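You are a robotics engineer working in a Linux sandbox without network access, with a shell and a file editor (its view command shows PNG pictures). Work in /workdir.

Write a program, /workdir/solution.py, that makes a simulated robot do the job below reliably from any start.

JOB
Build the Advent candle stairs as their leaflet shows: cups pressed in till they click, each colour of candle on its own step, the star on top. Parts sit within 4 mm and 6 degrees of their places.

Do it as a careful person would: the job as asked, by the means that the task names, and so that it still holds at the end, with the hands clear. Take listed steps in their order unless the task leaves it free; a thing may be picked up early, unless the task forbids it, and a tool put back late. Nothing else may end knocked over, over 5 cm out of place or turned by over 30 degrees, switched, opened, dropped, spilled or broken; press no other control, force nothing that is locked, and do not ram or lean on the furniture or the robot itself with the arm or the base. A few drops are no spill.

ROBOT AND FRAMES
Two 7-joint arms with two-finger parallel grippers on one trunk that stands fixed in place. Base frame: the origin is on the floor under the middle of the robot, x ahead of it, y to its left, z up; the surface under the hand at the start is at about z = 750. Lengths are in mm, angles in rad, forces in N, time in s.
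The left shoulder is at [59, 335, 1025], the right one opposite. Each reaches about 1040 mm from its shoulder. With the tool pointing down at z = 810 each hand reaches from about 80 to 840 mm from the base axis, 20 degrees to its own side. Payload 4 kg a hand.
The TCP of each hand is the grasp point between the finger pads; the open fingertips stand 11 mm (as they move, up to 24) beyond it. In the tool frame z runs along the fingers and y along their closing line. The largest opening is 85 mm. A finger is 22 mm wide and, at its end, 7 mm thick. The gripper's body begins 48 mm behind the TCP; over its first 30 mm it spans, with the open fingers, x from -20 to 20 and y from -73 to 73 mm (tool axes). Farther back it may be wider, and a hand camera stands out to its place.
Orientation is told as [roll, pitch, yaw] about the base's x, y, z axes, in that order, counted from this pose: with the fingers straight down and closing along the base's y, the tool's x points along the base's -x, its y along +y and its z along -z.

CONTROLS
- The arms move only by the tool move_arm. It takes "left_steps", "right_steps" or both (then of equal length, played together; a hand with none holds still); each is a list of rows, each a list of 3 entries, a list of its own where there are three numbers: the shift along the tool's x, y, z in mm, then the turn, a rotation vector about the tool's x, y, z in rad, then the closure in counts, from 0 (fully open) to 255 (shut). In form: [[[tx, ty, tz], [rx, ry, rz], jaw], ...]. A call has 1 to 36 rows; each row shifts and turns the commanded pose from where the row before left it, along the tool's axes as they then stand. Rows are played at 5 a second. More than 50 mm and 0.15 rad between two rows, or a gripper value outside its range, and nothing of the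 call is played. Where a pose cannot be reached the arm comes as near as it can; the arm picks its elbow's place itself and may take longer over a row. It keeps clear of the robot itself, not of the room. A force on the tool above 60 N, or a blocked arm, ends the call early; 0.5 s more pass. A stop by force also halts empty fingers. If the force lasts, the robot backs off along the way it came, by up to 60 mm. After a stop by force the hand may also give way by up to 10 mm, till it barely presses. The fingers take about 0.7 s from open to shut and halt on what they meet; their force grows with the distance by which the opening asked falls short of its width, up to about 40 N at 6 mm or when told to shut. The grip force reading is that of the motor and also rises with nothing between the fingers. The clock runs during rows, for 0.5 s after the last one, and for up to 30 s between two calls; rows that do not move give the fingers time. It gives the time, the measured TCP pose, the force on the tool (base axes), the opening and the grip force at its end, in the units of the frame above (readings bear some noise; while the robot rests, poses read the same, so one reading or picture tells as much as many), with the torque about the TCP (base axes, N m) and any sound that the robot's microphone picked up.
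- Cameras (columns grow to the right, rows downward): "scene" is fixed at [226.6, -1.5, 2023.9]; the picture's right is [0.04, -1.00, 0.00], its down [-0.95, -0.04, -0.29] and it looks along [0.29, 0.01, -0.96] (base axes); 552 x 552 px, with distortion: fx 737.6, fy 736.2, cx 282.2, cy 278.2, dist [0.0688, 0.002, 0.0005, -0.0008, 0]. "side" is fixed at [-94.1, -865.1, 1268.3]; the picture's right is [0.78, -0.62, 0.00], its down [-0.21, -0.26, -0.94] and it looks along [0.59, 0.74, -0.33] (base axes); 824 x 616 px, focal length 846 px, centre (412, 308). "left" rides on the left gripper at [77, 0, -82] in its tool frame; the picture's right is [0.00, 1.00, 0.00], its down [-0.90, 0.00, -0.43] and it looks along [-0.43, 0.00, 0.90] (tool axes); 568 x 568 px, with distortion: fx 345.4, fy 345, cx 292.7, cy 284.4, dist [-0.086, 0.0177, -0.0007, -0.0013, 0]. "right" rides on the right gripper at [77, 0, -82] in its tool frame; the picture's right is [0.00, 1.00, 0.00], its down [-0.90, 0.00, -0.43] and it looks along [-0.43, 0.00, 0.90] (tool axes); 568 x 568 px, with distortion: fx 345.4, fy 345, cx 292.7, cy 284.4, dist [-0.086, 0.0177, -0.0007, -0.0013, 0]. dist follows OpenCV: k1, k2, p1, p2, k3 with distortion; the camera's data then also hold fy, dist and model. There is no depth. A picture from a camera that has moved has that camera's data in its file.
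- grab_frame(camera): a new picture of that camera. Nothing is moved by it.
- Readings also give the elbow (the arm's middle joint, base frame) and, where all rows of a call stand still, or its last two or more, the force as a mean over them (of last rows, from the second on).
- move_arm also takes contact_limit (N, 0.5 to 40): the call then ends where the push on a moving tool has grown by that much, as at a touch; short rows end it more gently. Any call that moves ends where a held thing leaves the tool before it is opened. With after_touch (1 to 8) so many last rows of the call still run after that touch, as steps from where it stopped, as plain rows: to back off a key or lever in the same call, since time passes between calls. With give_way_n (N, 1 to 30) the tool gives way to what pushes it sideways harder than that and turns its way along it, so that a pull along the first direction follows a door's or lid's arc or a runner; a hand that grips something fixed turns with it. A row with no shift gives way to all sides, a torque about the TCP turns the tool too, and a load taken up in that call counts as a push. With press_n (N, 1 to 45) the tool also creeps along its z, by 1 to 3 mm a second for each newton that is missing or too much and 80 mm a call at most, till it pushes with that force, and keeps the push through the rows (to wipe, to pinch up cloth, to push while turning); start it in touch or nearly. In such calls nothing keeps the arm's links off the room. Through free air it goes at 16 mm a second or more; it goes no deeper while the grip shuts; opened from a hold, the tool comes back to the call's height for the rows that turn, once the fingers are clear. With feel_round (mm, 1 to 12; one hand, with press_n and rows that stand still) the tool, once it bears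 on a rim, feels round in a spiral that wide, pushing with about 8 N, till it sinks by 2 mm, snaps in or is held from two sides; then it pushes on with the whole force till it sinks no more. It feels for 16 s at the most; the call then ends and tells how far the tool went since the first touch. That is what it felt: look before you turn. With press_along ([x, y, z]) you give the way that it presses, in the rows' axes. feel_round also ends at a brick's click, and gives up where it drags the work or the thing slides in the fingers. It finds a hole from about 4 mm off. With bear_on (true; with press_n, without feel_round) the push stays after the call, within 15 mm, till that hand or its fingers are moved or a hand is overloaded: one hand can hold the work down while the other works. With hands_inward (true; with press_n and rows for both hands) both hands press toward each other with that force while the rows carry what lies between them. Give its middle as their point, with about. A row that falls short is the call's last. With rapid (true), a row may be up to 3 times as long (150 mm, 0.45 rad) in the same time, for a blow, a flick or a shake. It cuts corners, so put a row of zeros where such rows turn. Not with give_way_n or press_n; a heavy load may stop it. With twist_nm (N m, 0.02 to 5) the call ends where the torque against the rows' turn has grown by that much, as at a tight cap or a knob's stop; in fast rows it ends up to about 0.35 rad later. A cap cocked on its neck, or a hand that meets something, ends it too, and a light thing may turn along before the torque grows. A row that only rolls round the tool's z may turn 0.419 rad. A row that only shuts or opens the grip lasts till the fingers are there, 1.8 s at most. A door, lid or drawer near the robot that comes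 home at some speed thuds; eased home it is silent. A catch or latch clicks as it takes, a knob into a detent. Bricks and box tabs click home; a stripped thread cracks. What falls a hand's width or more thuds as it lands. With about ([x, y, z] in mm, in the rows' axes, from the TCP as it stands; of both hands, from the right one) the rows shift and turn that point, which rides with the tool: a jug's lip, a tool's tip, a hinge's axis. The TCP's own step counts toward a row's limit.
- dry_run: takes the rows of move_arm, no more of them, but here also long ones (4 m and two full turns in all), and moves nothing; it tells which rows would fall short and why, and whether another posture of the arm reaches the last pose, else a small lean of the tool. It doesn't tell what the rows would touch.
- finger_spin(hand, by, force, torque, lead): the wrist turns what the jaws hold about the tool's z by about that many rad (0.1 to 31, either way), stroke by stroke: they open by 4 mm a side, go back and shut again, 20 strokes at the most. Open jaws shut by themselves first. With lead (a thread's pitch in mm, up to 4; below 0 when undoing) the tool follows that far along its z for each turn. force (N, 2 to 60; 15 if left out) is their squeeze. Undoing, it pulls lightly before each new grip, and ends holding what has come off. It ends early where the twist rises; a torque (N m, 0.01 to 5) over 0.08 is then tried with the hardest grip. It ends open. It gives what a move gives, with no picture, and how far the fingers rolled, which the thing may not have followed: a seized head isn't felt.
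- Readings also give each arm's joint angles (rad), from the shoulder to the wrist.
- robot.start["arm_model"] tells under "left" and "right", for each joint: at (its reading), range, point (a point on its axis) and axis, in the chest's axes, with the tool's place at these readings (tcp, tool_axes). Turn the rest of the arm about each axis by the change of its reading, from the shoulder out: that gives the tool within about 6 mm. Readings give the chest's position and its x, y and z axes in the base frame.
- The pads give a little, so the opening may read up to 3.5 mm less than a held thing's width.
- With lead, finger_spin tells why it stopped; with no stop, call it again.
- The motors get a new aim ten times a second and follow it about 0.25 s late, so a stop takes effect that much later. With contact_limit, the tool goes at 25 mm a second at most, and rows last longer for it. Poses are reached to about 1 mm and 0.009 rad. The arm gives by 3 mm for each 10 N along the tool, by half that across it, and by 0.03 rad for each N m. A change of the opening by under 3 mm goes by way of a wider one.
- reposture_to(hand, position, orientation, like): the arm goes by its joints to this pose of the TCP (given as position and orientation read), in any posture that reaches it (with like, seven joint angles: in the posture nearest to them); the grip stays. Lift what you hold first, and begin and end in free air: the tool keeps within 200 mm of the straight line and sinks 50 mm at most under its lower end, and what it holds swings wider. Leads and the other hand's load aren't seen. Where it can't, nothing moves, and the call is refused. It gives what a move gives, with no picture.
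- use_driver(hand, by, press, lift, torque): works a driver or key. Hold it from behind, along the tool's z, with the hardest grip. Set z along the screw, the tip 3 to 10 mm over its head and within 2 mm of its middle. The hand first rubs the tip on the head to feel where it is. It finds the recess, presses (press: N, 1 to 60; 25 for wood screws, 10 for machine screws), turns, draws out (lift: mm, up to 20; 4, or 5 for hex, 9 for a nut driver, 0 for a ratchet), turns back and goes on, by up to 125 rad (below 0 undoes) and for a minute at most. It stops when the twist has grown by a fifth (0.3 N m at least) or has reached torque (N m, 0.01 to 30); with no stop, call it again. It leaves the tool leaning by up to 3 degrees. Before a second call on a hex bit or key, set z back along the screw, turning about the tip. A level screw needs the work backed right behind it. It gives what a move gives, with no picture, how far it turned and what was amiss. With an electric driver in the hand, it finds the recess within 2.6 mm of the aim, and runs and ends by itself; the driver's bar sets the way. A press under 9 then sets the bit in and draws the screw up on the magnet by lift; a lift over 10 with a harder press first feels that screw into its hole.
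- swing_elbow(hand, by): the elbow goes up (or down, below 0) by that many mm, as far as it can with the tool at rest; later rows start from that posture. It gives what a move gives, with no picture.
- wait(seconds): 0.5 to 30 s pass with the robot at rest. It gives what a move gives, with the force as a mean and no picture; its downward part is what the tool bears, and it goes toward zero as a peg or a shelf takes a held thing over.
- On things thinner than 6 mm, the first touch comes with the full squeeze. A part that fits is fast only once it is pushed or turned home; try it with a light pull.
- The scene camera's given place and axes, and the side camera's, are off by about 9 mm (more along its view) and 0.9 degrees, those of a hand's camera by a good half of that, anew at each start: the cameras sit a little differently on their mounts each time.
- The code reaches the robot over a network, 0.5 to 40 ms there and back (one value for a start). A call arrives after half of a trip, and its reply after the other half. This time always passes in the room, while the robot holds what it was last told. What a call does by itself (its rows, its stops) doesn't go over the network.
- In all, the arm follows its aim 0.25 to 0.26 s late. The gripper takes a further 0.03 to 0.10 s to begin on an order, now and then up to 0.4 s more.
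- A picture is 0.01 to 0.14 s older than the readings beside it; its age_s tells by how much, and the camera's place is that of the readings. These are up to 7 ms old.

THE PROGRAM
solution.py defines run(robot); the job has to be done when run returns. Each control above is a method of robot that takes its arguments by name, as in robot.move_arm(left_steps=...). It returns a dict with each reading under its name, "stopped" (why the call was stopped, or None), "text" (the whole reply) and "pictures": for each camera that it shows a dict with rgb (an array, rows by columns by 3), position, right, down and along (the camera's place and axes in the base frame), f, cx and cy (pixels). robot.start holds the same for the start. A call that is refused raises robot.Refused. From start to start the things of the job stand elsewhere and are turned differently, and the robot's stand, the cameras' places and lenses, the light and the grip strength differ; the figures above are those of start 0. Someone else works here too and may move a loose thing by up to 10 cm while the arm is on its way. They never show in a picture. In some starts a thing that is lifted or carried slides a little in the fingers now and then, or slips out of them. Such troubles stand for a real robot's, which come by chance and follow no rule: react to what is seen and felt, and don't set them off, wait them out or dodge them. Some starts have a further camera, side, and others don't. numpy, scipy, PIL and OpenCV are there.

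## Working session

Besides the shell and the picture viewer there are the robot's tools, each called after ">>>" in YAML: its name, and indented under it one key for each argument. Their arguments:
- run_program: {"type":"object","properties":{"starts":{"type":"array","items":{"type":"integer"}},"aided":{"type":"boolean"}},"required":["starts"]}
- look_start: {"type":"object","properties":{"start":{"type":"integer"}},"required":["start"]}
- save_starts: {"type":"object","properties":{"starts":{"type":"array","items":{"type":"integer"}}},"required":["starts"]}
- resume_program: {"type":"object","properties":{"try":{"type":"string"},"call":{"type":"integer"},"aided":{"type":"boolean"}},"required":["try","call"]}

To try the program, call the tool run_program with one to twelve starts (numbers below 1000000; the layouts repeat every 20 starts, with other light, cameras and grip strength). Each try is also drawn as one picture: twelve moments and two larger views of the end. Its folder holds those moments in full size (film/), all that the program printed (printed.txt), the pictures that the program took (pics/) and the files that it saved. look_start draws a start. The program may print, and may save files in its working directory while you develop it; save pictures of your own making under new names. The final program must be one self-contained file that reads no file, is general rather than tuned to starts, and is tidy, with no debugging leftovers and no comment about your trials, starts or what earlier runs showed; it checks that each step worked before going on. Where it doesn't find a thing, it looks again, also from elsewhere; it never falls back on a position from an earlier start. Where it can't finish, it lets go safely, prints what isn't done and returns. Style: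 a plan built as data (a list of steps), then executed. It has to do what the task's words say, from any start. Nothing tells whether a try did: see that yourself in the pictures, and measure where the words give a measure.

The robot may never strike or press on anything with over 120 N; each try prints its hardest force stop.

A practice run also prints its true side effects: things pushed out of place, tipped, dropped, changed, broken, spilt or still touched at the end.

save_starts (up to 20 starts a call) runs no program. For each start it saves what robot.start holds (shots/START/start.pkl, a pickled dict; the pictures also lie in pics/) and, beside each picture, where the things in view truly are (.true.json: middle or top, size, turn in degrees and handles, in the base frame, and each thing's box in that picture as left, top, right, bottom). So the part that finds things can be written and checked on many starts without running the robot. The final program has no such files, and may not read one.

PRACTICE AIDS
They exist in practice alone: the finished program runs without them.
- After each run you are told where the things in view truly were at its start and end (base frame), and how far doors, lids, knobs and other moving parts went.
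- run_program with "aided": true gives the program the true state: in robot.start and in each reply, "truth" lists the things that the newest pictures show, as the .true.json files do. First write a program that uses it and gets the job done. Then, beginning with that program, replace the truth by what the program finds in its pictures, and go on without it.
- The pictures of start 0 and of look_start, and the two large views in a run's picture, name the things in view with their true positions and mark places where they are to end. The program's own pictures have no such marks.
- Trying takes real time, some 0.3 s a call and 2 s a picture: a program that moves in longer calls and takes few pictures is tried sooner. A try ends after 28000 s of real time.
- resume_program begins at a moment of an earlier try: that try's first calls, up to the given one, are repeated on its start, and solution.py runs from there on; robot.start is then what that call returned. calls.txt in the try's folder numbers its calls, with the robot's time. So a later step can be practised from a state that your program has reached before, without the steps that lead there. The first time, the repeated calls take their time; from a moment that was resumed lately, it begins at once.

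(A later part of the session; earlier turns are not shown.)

```bash
cd /workdir; ls; ls runs | tail -30; wc -l src/*.py my/*.py; cat my/build.sh
```

```text
__pycache__
my
pics
runs
shots
solution.py
src
start0
002_start0
003_start0
004_start1
004_start2
004_start3
004_start4
004_start5
004_start6
005_start20
006_start20
007_start31
007_start32
007_start33
007_start38
008_start27
008_start29
009_start29
010_start40
010_start41
010_start42
010_start43
010_start44
010_start45
010_start46
010_start48
010_start50
010_start54
   338 src/a_geom.py
   273 src/b_view.py
   285 src/c_find.py
   110 src/d_scene.py
   162 src/e_arm.py
   216 src/f_plan.py
   413 src/g_job.py
    43 my/base.py
    90 my/dev.py
    16 my/drop.py
     8 my/ed.py
     5 my/mkres.py
    15 my/mont.py
    69 my/off.py
    11 my/resume.py
    19 my/sheet.py
    10 my/show.py
    30 my/t.py
    14 my/t2.py
     5 my/which.py
  2132 total
#!/bin/bash
cd /workdir
if [ "$1" = final ]; then cat src/*.py > solution.py; else cat src/*.py my/dev.py ${@:2} > solution.py; fi
python3 -m py_compile solution.py && wc -l solution.py
```

```bash
cd /workdir; cat src/a_geom.py src/b_view.py
```

```text
"""Builds the Advent candle stairs: four cups, four coloured candles, then the star.

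Everything is located with the hand cameras, by fitting known shapes to the edges in the
pictures. Lengths are in mm, angles in rad, and a pose is a 4 x 4 matrix in the base frame.
"""
import copy
import itertools
from collections import Counter, namedtuple
from functools import cached_property, lru_cache

import cv2
import numpy as np
from scipy.optimize import least_squares
from scipy.spatial import ConvexHull
from scipy.spatial.transform import Rotation

# The leaflet's steps in their order: (part, colour, step of the holder counted from the lowest).
PLAN = [
    ("cup", None, 0),
    ("cup", None, 1),
    ("cup", None, 2),
    ("cup", None, 3),
    ("candle", "red", 0),
    ("candle", "yellow", 1),
    ("candle", "green", 2),
    ("candle", "blue", 3),
    ("star", None, 4),
]

TABLE = 750.0
UP = np.array([0.0, 0.0, 1.0])


# ---------------------------------------------------------------- poses

def turn(vector):
    return cv2.Rodrigues(np.asarray(vector, float))[0]


def turn_vector(matrix):
    return Rotation.from_matrix(matrix).as_rotvec()


def pose(place=(0, 0, 0), axes=None):
    result = np.eye(4)
    result[:3, 3] = place
    if axes is not None:
        result[:3, :3] = axes
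    return result


def upright(x, y, yaw=0.0, z=TABLE):
    return pose((x, y, z), turn([0, 0, yaw]))


def inverse(frame):
    return pose(-frame[:3, :3].T @ frame[:3, 3], frame[:3, :3].T)


def apply(frame, points):
    return np.asarray(points, float) @ frame[:3, :3].T + frame[:3, 3]


def shifted(frame, shift):
    return pose(frame[:3, 3] + shift, frame[:3, :3])


def nudged(frame, change, pivot=(0, 0, 0)):
    """The frame shifted by change[:3] and turned by change[3:] about pivot, in its parent's axes."""
    spin, centre = turn(change[3:]), apply(frame, pivot)
    return pose(centre + change[:3] + spin @ (frame[:3, 3] - centre), spin @ frame[:3, :3])


def unit(vectors):
    vectors = np.asarray(vectors, float)
    return vectors / (np.linalg.norm(vectors, axis=-1, keepdims=True) + 1e-12)


def angle(a, b):
    return float(np.arccos(np.clip(unit(a) @ unit(b), -1, 1)))


def swing(a, b):
    """The smallest turn that takes direction a to direction b, as a rotation vector."""
    return unit(np.cross(a, b)) * angle(a, b)


def yaw_of(frame):
    return float(np.arctan2(frame[1, 0], frame[0, 0]))


def wrapped(value):
    return (value + np.pi) % (2 * np.pi) - np.pi


# ---------------------------------------------------------------- shapes

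def box(xs, ys, zs):
    return np.array(list(itertools.product(xs, ys, zs)), float)


def ring(radius, z, count=16, x=0.0):
    around = np.arange(count) * 2 * np.pi / count
    return np.c_[x + radius * np.cos(around), radius * np.sin(around), np.full(count, float(z))]


def lathe(*profile):
    return np.vstack([ring(radius, z) for radius, z in profile])


def rectangle(x, length, width, z):
    return np.array([[x + a * length / 2, b * width / 2, z] for a, b in ((-1, -1), (1, -1), (1, 1), (-1, 1))])


def line(a, b, spacing):
    """Points along an edge, each followed by the edge's direction; the corners are left out."""
    length = np.linalg.norm(b - a)
    count = max(1, round(length / spacing))
    margin = min(0.25, 1.5 / length)
    share = margin + (1 - 2 * margin) * (np.arange(count)[:, None] + 0.5) / count
    return np.c_[a + share * (b - a), np.tile(unit(b - a), (count, 1))]


def outline(corners, spacing):
    return np.vstack([line(a, b, spacing) for a, b in zip(corners, np.roll(corners, -1, 0))])


def prism(bottom, top, spacing):
    sides = [line(a, b, spacing) for a, b in zip(bottom, top)]
    return np.vstack([outline(bottom, spacing), outline(top, spacing)] + sides)


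def circle(radius, z, count, x=0.0):
    points = ring(radius, z, count, x)
    return np.c_[points, unit(np.cross(UP, points - [x, 0, z]))]


class Shape:
    """A union of convex solids, with its sharp edges and the (radius, z) profiles of its round faces."""

    def __init__(self, solids, edges=(), profiles=()):
        self.solids = solids
        self.planes = [np.unique(ConvexHull(solid).equations.round(5), axis=0) for solid in solids]
        self.edges = np.vstack(edges) if len(edges) else np.zeros((0, 6))
        corners = np.vstack(solids)
        self.middle = (corners.min(0) + corners.max(0)) / 2
        self.radius = np.linalg.norm(corners - self.middle, axis=1).max()
        flanks, bends = [np.zeros((0, 3))], [np.zeros((0, 8))]
        for profile in profiles:
            slopes = [(r1 - r0) / (z1 - z0) for (r0, z0), (r1, z1) in zip(profile, profile[1:])]
            for start, end, slope in zip(profile, profile[1:], slopes):
                points = line(np.r_[start, 0.0], np.r_[end, 0.0], 0.8 if slope else 2.0)
                flanks.append(np.c_[points[:, :2], np.full(len(points), slope)])
            for (radius, z), below, above in zip(profile[1:], slopes, slopes[1:]):
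                bends.append(np.c_[circle(radius, z, 48), np.tile([below, above], (48, 1))])
        self.flanks, self.bends = np.vstack(flanks), np.vstack(bends)

    def contour(self, eye):
        """Edge points and directions, with the limbs of the round faces as seen from eye."""
        rays = eye - self.bends[:, :3]
        facing = (rays[:, :2] * unit(self.bends[:, :2])).sum(1)[:, None] - self.bends[:, 6:] * rays[:, 2:]
        parts = [self.edges, self.bends[facing.prod(1) < 0, :6]]
        radius, z, slope = self.flanks.T
        cosine = (radius + slope * (eye[2] - z)) / (np.hypot(eye[0], eye[1]) + 1e-9)
        radius, z, slope, cosine = (values[np.abs(cosine) < 0.98] for values in (radius, z, slope, cosine))
        for side in (-1, 1):
            around = np.arctan2(eye[1], eye[0]) + side * np.arccos(cosine)
            points = np.c_[radius * np.cos(around), radius * np.sin(around), z]
            normals = np.c_[np.cos(around), np.sin(around), -slope]
            parts.append(np.c_[points, unit(np.cross(normals, eye - points))])
        return np.vstack(parts)

    def hides(self, points, eye, grown):
        """Which of the points the shape, grown by that much, covers when seen from eye."""
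        hidden = np.zeros(len(points), bool)
        for planes in self.planes:
            near = points @ planes[:, :3].T + planes[:, 3] - grown
            far = planes[:, :3] @ eye + planes[:, 3] - grown
            with np.errstate(divide="ignore", invalid="ignore"):
                crossing = near / (near - far)
            enter = np.where(near > 0, np.where(far > 0, np.inf, crossing), 0).max(1)
            leave = np.where((near <= 0) & (far > 0), crossing, 1).min(1)
            hidden |= enter < leave
        return hidden

    def distance(self, points):
        """A lower bound of each point's distance from the shape, below zero inside it."""
        return np.min([(points @ planes[:, :3].T + planes[:, 3]).max(1) for planes in self.planes], 0)


def block_shape(length, width, height, marks):
    bottom, top = rectangle(0, length, width, 0), rectangle(0, length, width, height)
    return Shape([np.vstack([bottom, top])], [prism(bottom, top, 5)] + marks)


STEPS = [(48.0 * (index - 2), 24.0 + 12 * index) for index in range(5)]


def holder_shape():
    solids, edges = [], [outline(rectangle(0, 240, 64, 0), 6)]
    for index, (x, z) in enumerate(STEPS):
        solids.append(box((x - 24, 120), (-32, 32), (0, z)))
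        edges.append(outline(rectangle(x, 48, 64, z), 3))
        edges.append(circle(6.7, z, 12, x) if index < 4 else outline(rectangle(x, 22.4, 14.4, z), 4))
    return Shape(solids, edges)


def star_shape():
    around = np.arange(10) * np.pi / 5
    reach = np.where(np.arange(10) % 2, 14.0, 30.0)
    tips = np.c_[reach * np.sin(around), 58 + reach * np.cos(around)]
    stem = np.array([[10, 39.7], [10, 0], [-10, 0], [-10, 39.7]])
    rim = np.vstack([tips[:5], stem, tips[6:]])

    def face(flat, y):
        return np.c_[flat[:, 0], np.full(len(flat), y), flat[:, 1]]

    pieces = [tips[[k, (k + 1) % 10, (k + 5) % 10, k - 1]] for k in range(0, 10, 2)]
    pieces += [tips[1::2], np.array([[10, 50], [10, 0], [-10, 0], [-10, 50]])]
    return Shape([np.vstack([face(piece, -6), face(piece, 6)]) for piece in pieces],
                 [prism(face(rim, -6), face(rim, 6), 2.5)])


def leaflet_shape():
    face = np.array([[-210, 0, 0], [210, 0, 0], [210, 134, 265], [-210, 134, 265]], float)
    return Shape([np.vstack([face, box((-210, 210), (193,), (0,))])], [outline(face, 8)])


WAX = [(10, 0), (10, 86), (6.6, 95), (2, 100)]
SHAPES = {
    "holder": holder_shape(),
    "cup block": block_shape(216, 56, 22, [circle(6.8, 22, 12, x) for x in (-78, -26, 26, 78)]),
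    "candle block": block_shape(170, 60, 30, []),
    "star block": block_shape(140, 72, 30, [circle(11.5, 30, 16, 40), outline(rectangle(-40, 14, 22, 30), 4)]),
    "leaflet": leaflet_shape(),
    "cup": Shape([lathe((5, 0), (5, 13)), lathe((13, 12), (19, 14.7), (19, 16.2)), lathe((13, 14), (13, 36))],
                 [circle(5, 0, 12), circle(19, 16.2, 48), circle(19, 14.7, 24), circle(13, 16.5, 24),
                  circle(13, 36, 48), circle(11.4, 36, 32)],
                 [[(5, 0), (5, 12)], [(13, 16), (13, 36)]]),
    "candle": Shape([lathe(*WAX)], [circle(10, 0, 40)], [WAX]),
    "star": star_shape(),
}


def fingertip(opening):
    """How far the fingertips stand beyond the TCP."""
    return 24.0 - 13.0 * ((opening / 2 - 5) / 37.7) ** 2


def gripper_solids(opening, tip):
    """The fingers, their links and the palm, in the tool frame."""
    half = opening / 2
    solids = [box((-17, 17), (-22, 22), (-80, -54)), lathe((39, -72), (39, -140))]
    for side in (-1, 1):
        def link(*sections):
            return np.vstack([box((-x, x), (side * y0, side * y1), (z,)) for x, y0, y1, z in sections])
        solids.append(link((11, half, half + 7, tip), (11, half, half + 7, tip - 38)))
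        solids.append(link((8, half + 6, half + 13, tip - 12), (9, half + 2, half + 17, tip - 38)))
        solids.append(link((12, half + 1, half + 17, tip - 36), (16, half + 1, half + 31, tip - 50)))
        solids.append(link((20, half + 1, half + 31, tip - 50), (20, 5, 68, -80), (20, 5, 68, -95)))
    return solids


@lru_cache(maxsize=None)
def gripper_in_view(opening):
    """The gripper as it hides things from its camera; the bevelled fingertips hide a little less."""
    return Shape(gripper_solids(opening, fingertip(opening) - 3))


def skin(solids, spacing):
    """Points spread over the surfaces of convex solids."""
    points = []
    for solid in solids:
        for corners in solid[ConvexHull(solid).simplices]:
            count = int(np.linalg.norm(corners - np.roll(corners, 1, 0), axis=1).max() / spacing) + 1
            shares = [(a, b, count - a - b) for a in range(count + 1) for b in range(count + 1 - a)]
            points.append(np.array(shares) / count @ corners)
    points = np.vstack(solids + points)
    return points[np.unique((points / spacing).round(), axis=0, return_index=True)[1]]


@lru_cache(maxsize=None)
def hand_skin(*openings):
    """Points on the gripper at these openings, on its camera and on the wrist, in the tool frame."""
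    grippers = [gripper_solids(opening, fingertip(opening)) for opening in openings]
    fingers = [solid for solids in grippers for solid in solids[2::4]]
    camera, housing = box((40, 112), (-22, 22), (-128, -70)), box((0, 90), (-50, 50), (-190, -140))
    wrist = lathe((48, -140), (50, -360))
    return np.vstack([skin(fingers, 5), skin(grippers[-1] + [camera], 11), skin([housing, wrist], 20)])


@lru_cache(maxsize=None)
def part_skin(kind):
    return skin(SHAPES[kind].solids, 6)


class Thing:
    """A shape at a pose; seat names the socket that a part stands in."""

    def __init__(self, kind, frame, colour=None, seat=None, shape=None):
        self.kind, self.pose, self.colour, self.seat = kind, frame, colour, seat
        self.shape = shape or SHAPES[kind]

    @property
    def middle(self):
        return apply(self.pose, self.shape.middle)

    @property
    def tilt(self):
        return angle(self.pose[:3, 2], UP)

    def at(self, frame):
        return Thing(self.kind, frame, self.colour, self.seat, self.shape)

    def distance(self, points):
        return self.shape.distance(apply(inverse(self.pose), points))


# A place for a part: the part's pose in it, in the fixture's frame, and how deep it sits.
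Socket = namedtuple("Socket", "fixture kind index place depth")
SOCKETS = (
    [Socket("holder", "cup", i, (x, 0, z - 12, 0), 12) for i, (x, z) in enumerate(STEPS[:4])]
    + [Socket("holder", "candle", i, (x, 0, z + 4, 0), 20) for i, (x, z) in enumerate(STEPS[:4])]
    + [Socket("holder", "star", 4, (96, 0, 56, 0), 16)]
    + [Socket("cup block", "cup", i, (52 * i - 78, 0, 10, 0), 12) for i in range(4)]
    + [Socket("candle block", "candle", i, (55 * i - 55, 0, 8, 0), 22) for i in range(3)]
    + [Socket("star block", "candle", 0, (40, 0, 8, 0), 22)]
    + [Socket("star block", "star", 0, (-40, 0, 14, np.pi / 2), 16)]
)


def holder_socket(kind, index):
    return next(socket for socket in SOCKETS if socket[:3] == ("holder", kind, index))


def seated_pose(socket, fixture):
    x, y, z, yaw = socket.place
    return fixture.pose @ upright(x, y, yaw, z)


# ---------------------------------------------------------------- pictures and edge fitting

# Colours as paths through (log red/green, log blue/green), counted from the table's colour.
TINTS = {
    "table": [(0.0, 0.03), (0.0, -0.03)],
    "white": [(0.2, 0.2), (0.26, 0.13)],
    "wood": [(0.37, -0.02), (0.55, -0.38), (0.85, -0.7)],
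    "gold": [(0.26, -0.15), (0.33, -0.7), (0.5, -1.3), (0.9, -1.5), (1.1, -1.0)],
    "red": [(0.95, -0.15), (1.7, 0.0)],
    "green": [(-0.15, -0.45), (-0.6, -0.45)],
    "blue": [(0.15, 0.6), (-0.1, 1.0)],
}


@lru_cache(maxsize=None)
def tint_table():
    """The nearest tint for each cell of a grid of colours, 50 cells to the unit."""
    cells = np.stack(np.meshgrid(*[np.arange(256) / 50 - 2.56] * 2, indexing="ij"), -1)
    distances = []
    for path in map(np.array, TINTS.values()):
        spots = np.vstack([np.linspace(a, b, 16) for a, b in zip(path, path[1:])])
        distances.append(np.min([np.linalg.norm(cells - spot, axis=2) for spot in spots], 0))
    return np.argmin(distances, 0).astype(np.uint8)


class View:
    """A picture of a hand camera; the hand's mount is the correction of the camera's given pose."""

    def __init__(self, picture, hand):
        self.hand, self.tool = hand, hand.pose
        self.given = pose(picture["position"], unit([picture["right"], picture["down"], picture["along"]]).T)
        self.gripper = Thing("gripper", self.tool, shape=gripper_in_view(round(hand.opening, 1)))
        self.focal = float(picture["f"]), float(picture.get("fy", picture["f"]))
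        self.centre = float(picture["cx"]), float(picture["cy"])
        self.distortion = [float(value) for value in picture.get("dist", np.zeros(5))]
        self.rgb = cv2.GaussianBlur(np.asarray(picture["rgb"], np.float32), (0, 0), 0.7)
        self.size = np.array(self.rgb.shape[1::-1])
        self.tones = np.sqrt(self.rgb + 12)

    def in_tool_frame(self):
        """The same picture for things that ride with the tool."""
        twin = copy.copy(self)
        twin.given, twin.tool, twin.gripper = inverse(self.tool) @ self.given, pose(), self.gripper.at(pose())
        return twin

    @property
    def camera(self):
        return self.given @ self.hand.mount

    @property
    def chroma(self):
        logs = np.log(cv2.GaussianBlur(self.rgb, (0, 0), 0.8) + 4)
        return logs[..., [0, 2]] - logs[..., [1]]

    def table_chroma(self):
        """The most common colour of the table below the hand."""
        ground = lattice((120, 10), (250, 10), (0, 1)) + [*self.tool[:2, 3], TABLE]
        pixels = self.pixels(ground)
        columns, rows = pixels[self.inside(pixels)].astype(int).T
        colours = self.chroma[rows, columns][self.clear[rows, columns]]
        alike = np.linalg.norm(colours[:, None] - colours, axis=2) < 0.06
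        return np.median(colours[alike[alike.sum(1).argmax()]], 0)

    @cached_property
    def tints(self):
        cells = np.clip((self.chroma - self.hand.table_chroma + 2.56) * 50 + 0.5, 0, 255).astype(int)
        return tint_table()[cells[..., 0], cells[..., 1]]

    def tinted(self, *names):
        return np.isin(self.tints, [list(TINTS).index(name) for name in names])

    @cached_property
    def clear(self):
        """The part of the picture that the gripper leaves free."""
        return ~self.covered([self.gripper], 4)

    @cached_property
    def grain(self):
        """The edges' directions as (cos, sin) of the doubled angle, scaled by how firm they are."""
        tones = 2 * self.tones - self.tones.mean(2, keepdims=True)
        dx, dy = (cv2.Sobel(tones, cv2.CV_32F, *order, scale=0.25) for order in ((1, 0), (0, 1)))
        xx, xy, yy = (dx * dx).sum(2), (dx * dy).sum(2), (dy * dy).sum(2)
        return cv2.GaussianBlur(np.dstack([xx - yy, 2 * xy]) / (xx + yy + 1.0)[..., None], (0, 0), 0.9)

    def project(self, points):
        """Pixels of points that are given in the camera's frame."""
        k1, k2, p1, p2, k3 = self.distortion
        depth = np.maximum(points[..., 2], 5.0)
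        x, y = np.clip(points[..., 0] / depth, -2.5, 2.5), np.clip(points[..., 1] / depth, -2.5, 2.5)
        square = x * x + y * y
        radial = 1 + square * (k1 + square * (k2 + square * k3))
        (fx, fy), (cx, cy) = self.focal, self.centre
        return np.stack([cx + fx * (x * radial + 2 * p1 * x * y + p2 * (square + 2 * x * x)),
                         cy + fy * (y * radial + p1 * (square + 2 * y * y) + 2 * p2 * x * y)], -1)

    def pixels(self, points):
        return self.project(apply(inverse(self.camera), points))

    def inside(self, pixels, margin=4):
        return ((pixels >= margin) & (pixels < self.size - margin)).all(-1)

    def shows(self, point):
        pixel = self.pixels(point)
        return self.inside(pixel) and self.clear[int(pixel[1]), int(pixel[0])]

    def covered(self, things, grown=0):
        """A mask of the things, grown by that many pixels."""
        mask = np.zeros(self.rgb.shape[:2], np.uint8)
        for thing in things:
            for solid in thing.shape.solids:
                pixels = self.pixels(apply(thing.pose, np.vstack([solid, (solid + np.roll(solid, 1, 0)) / 2])))
                cv2.fillConvexPoly(mask, cv2.convexHull(pixels.round().astype(np.int32)), 1)
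        if grown:
            mask = cv2.dilate(mask, np.ones((2 * grown + 1, 2 * grown + 1), np.uint8))
        return mask > 0

    def contour(self, thing, others=(), camera=None):
        """The thing's visible edge points in its own frame, with their pixels and normals."""
        camera = self.camera if camera is None else camera
        local = inverse(camera) @ thing.pose
        eye = inverse(local)[:3, 3]
        edges = thing.shape.contour(eye)
        edges = edges[self.inside(self.project(apply(local, edges[:, :3])))]
        edges = edges[~thing.shape.hides(edges[:, :3], eye, -0.2)]
        for other in [self.gripper, *others]:
            relative = inverse(other.pose) @ thing.pose
            if not may_cover(other.shape, thing.shape, relative, eye):
                continue
            grown = 0.4 if other is self.gripper else -0.2
            edges = edges[~other.shape.hides(apply(relative, edges[:, :3]), apply(relative, eye), grown)]
        pixels = self.project(apply(local, edges[:, :3]))
        along = unit(self.project(apply(local, edges[:, :3] + 0.2 * edges[:, 3:])) - pixels)
        return edges[:, :3], pixels, along[:, ::-1] * [-1, 1]

    def profiles(self, pixels, normals, reach):
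        """The colour contrast along each normal, every half pixel from -reach to reach."""
        offsets = np.arange(-2 * reach - 2, 2 * reach + 3) / 2
        spots = pixels[:, None] + offsets[:, None] * normals[:, None]
        along = normals[:, None, ::-1] * [1, -1]
        tones = sum(sample(self.tones, spots + side * along) for side in (-1.2, 0, 1.2)) / 3
        change = tones[:, 4:] - tones[:, :-4]
        grey = change.mean(2, keepdims=True)
        return np.linalg.norm(grey + 2 * (change - grey), axis=2)

    def match(self, pixels, normals, reach):
        """The offset of the most likely edge along each normal, and a weight for it."""
        contrast = self.profiles(pixels, normals, reach)
        offsets = np.arange(-2 * reach + 1, 2 * reach) / 2
        before, at, after = contrast[:, :-2], contrast[:, 1:-1], contrast[:, 2:]
        merit = np.where((at >= before) & (at > after), firm(at) * np.exp(-(offsets / reach) ** 2), 0)
        rows, best = np.arange(len(pixels)), merit.argmax(1)
        before, at, after = before[rows, best], at[rows, best], after[rows, best]
        fine = 0.25 * (after - before) / np.maximum(2 * at - before - after, 1e-6)
        found = merit[rows, best] > 0
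        return np.where(found, offsets[best] + fine, reach), firm(at) * found


def may_cover(front, back, relative, eye):
    """Whether two shapes' bounding spheres overlap as seen from eye, which is in the frame of back."""
    rays = [front.middle - apply(relative, eye), apply(relative, back.middle) - apply(relative, eye)]
    sines = np.array([front.radius, back.radius]) / np.linalg.norm(rays, axis=1)
    return sines.max() >= 1 or angle(*rays) < np.arcsin(sines).sum()


def firm(contrast):
    """How surely a contrast is an edge and not grain, from 0 to 1."""
    return contrast ** 2 / (contrast ** 2 + 0.8 ** 2)


def sample(image, pixels, outside=None):
    border = cv2.BORDER_REPLICATE if outside is None else cv2.BORDER_CONSTANT
    return cv2.remap(image, np.ascontiguousarray(pixels, np.float32), None, cv2.INTER_LINEAR,
                     borderMode=border, borderValue=outside or 0)


def fit_edges(arrange, spread, reaches):
    """Finds the values for which arrange(values), a list of (view, camera, thing, others), fits best.

    spread is how far each value is expected to be from zero, reaches the search widths in pixels.
    """
    spread = np.asarray(spread, float)
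    values = np.zeros(len(spread))
    for reach in reaches:
        arrangement = arrange(values)
        varied = [arrange(values + 1e-3 * step) for step in np.diag(spread)]
        slopes, offsets, weights = [np.zeros((0, len(spread)))], [[]], [[]]
        for index, (view, camera, thing, others) in enumerate(arrangement):
            points, pixels, normals = view.contour(thing, others, camera)
            if len(points) == 0:
                continue
            moved = [view.project(apply(inverse(other[index][1]) @ other[index][2].pose, points)) for other in varied]
            slopes.append(1e3 * ((np.array(moved) - pixels) * normals).sum(2).T)
            offset, weight = view.match(pixels, normals, reach)
            offsets.append(offset)
            weights.append(weight)
        slopes, offsets, weights = np.vstack(slopes), np.concatenate(offsets), np.concatenate(weights)
        step = np.zeros(len(spread))
        for width in np.geomspace(0.6 * reach, max(0.5, 0.18 * reach), 6):
            trust = weights / (1 + ((offsets - slopes @ step) / width) ** 2) ** 2
            normal = slopes.T @ (slopes * trust[:, None]) + np.eye(len(spread))
            step = np.linalg.solve(normal, slopes.T @ (trust * offsets) - values / spread)
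        values = values + step * spread
    return values


def refined(thing, views, others, spread, reaches=(6, 4, 3, 2), axes=np.eye(3)):
    """The thing moved to fit the views; spread holds three shifts and three turns in the given axes."""
    spread = np.asarray(spread, float)
    freedom = np.kron(np.eye(2), axes)[:, spread > 0]
    cameras = [view.camera for view in views]

    def moved(values):
        return thing.at(nudged(thing.pose, freedom @ values, thing.shape.middle))

    def arrange(values):
        trial = moved(values)
        return [(view, camera, trial, others) for view, camera in zip(views, cameras)]

    return moved(fit_edges(arrange, spread[spread > 0], reaches))


def support(thing, views, others=(), shift=None):
    """The share of the thing's visible edges that the views confirm, or of those that a shift would move."""
    confirmed, total = 0.0, 10
    for view in views:
        points, pixels, normals = view.contour(thing, others)
        if len(points):
            offsets, weights = view.match(pixels, normals, 3)
            telling = np.ones(len(points))
            if shift is not None:
                telling = np.abs(((view.pixels(apply(thing.pose, points + shift)) - pixels) * normals).sum(1))
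            confirmed += (telling * weights * np.exp(-(offsets / 1.2) ** 2)).sum()
            total += telling.sum()
    return confirmed / total


def lattice(*axes):
    """All combinations of values; each axis is given as (largest size, step)."""
    return np.array(list(itertools.product(*[np.arange(-(size // step), size // step + 1) * step for size, step in axes])))


def searched(thing, views, others, frames, shifts, keep=1):
    """The thing at those of the frames, each with its best shift (in its own axes), that suit the views best."""
    results = []
    for frame in frames:
        scores, count = np.zeros(len(shifts)), 20
        for view in views:
            points, _, normals = view.contour(thing.at(frame), others)
            stride = 1 + len(points) // 130
            points, normals = points[::stride], normals[::stride]
            if len(points):
                local = inverse(view.camera) @ frame
                pixels = view.project(np.float32(apply(local, points)) + np.float32(shifts @ local[:3, :3].T)[:, None])
                doubled = np.c_[normals[:, 0] ** 2 - normals[:, 1] ** 2, 2 * normals[:, 0] * normals[:, 1]]
                scores += stride * (sample(view.grain, pixels, 0).reshape(len(shifts), -1) @ doubled.ravel())
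                count += stride * len(points)
        results.append((scores.max() / count, frame @ pose(shifts[scores.argmax()])))
    results.sort(key=lambda result: -result[0])
    return [thing.at(frame) for _, frame in results[:keep]]


def tint_shares(thing, views, others=()):
    """The share of each tint within the thing's visible outline; all zero if it is not in view."""
    counts = np.zeros(len(TINTS))
    for view in views:
        eye = view.camera[:3, 3]
        nearer = [other for other in others if np.linalg.norm(other.middle - eye) < np.linalg.norm(thing.middle - eye)
                  and other.kind in ("cup", "candle", "star")]
        own = cv2.erode(view.covered([thing]).astype(np.uint8), np.ones((3, 3), np.uint8)) > 0
        counts += np.bincount(view.tints[own & view.clear & ~view.covered(nearer)], minlength=len(TINTS))
    return dict(zip(TINTS, counts / (counts.sum() + 30)))
```

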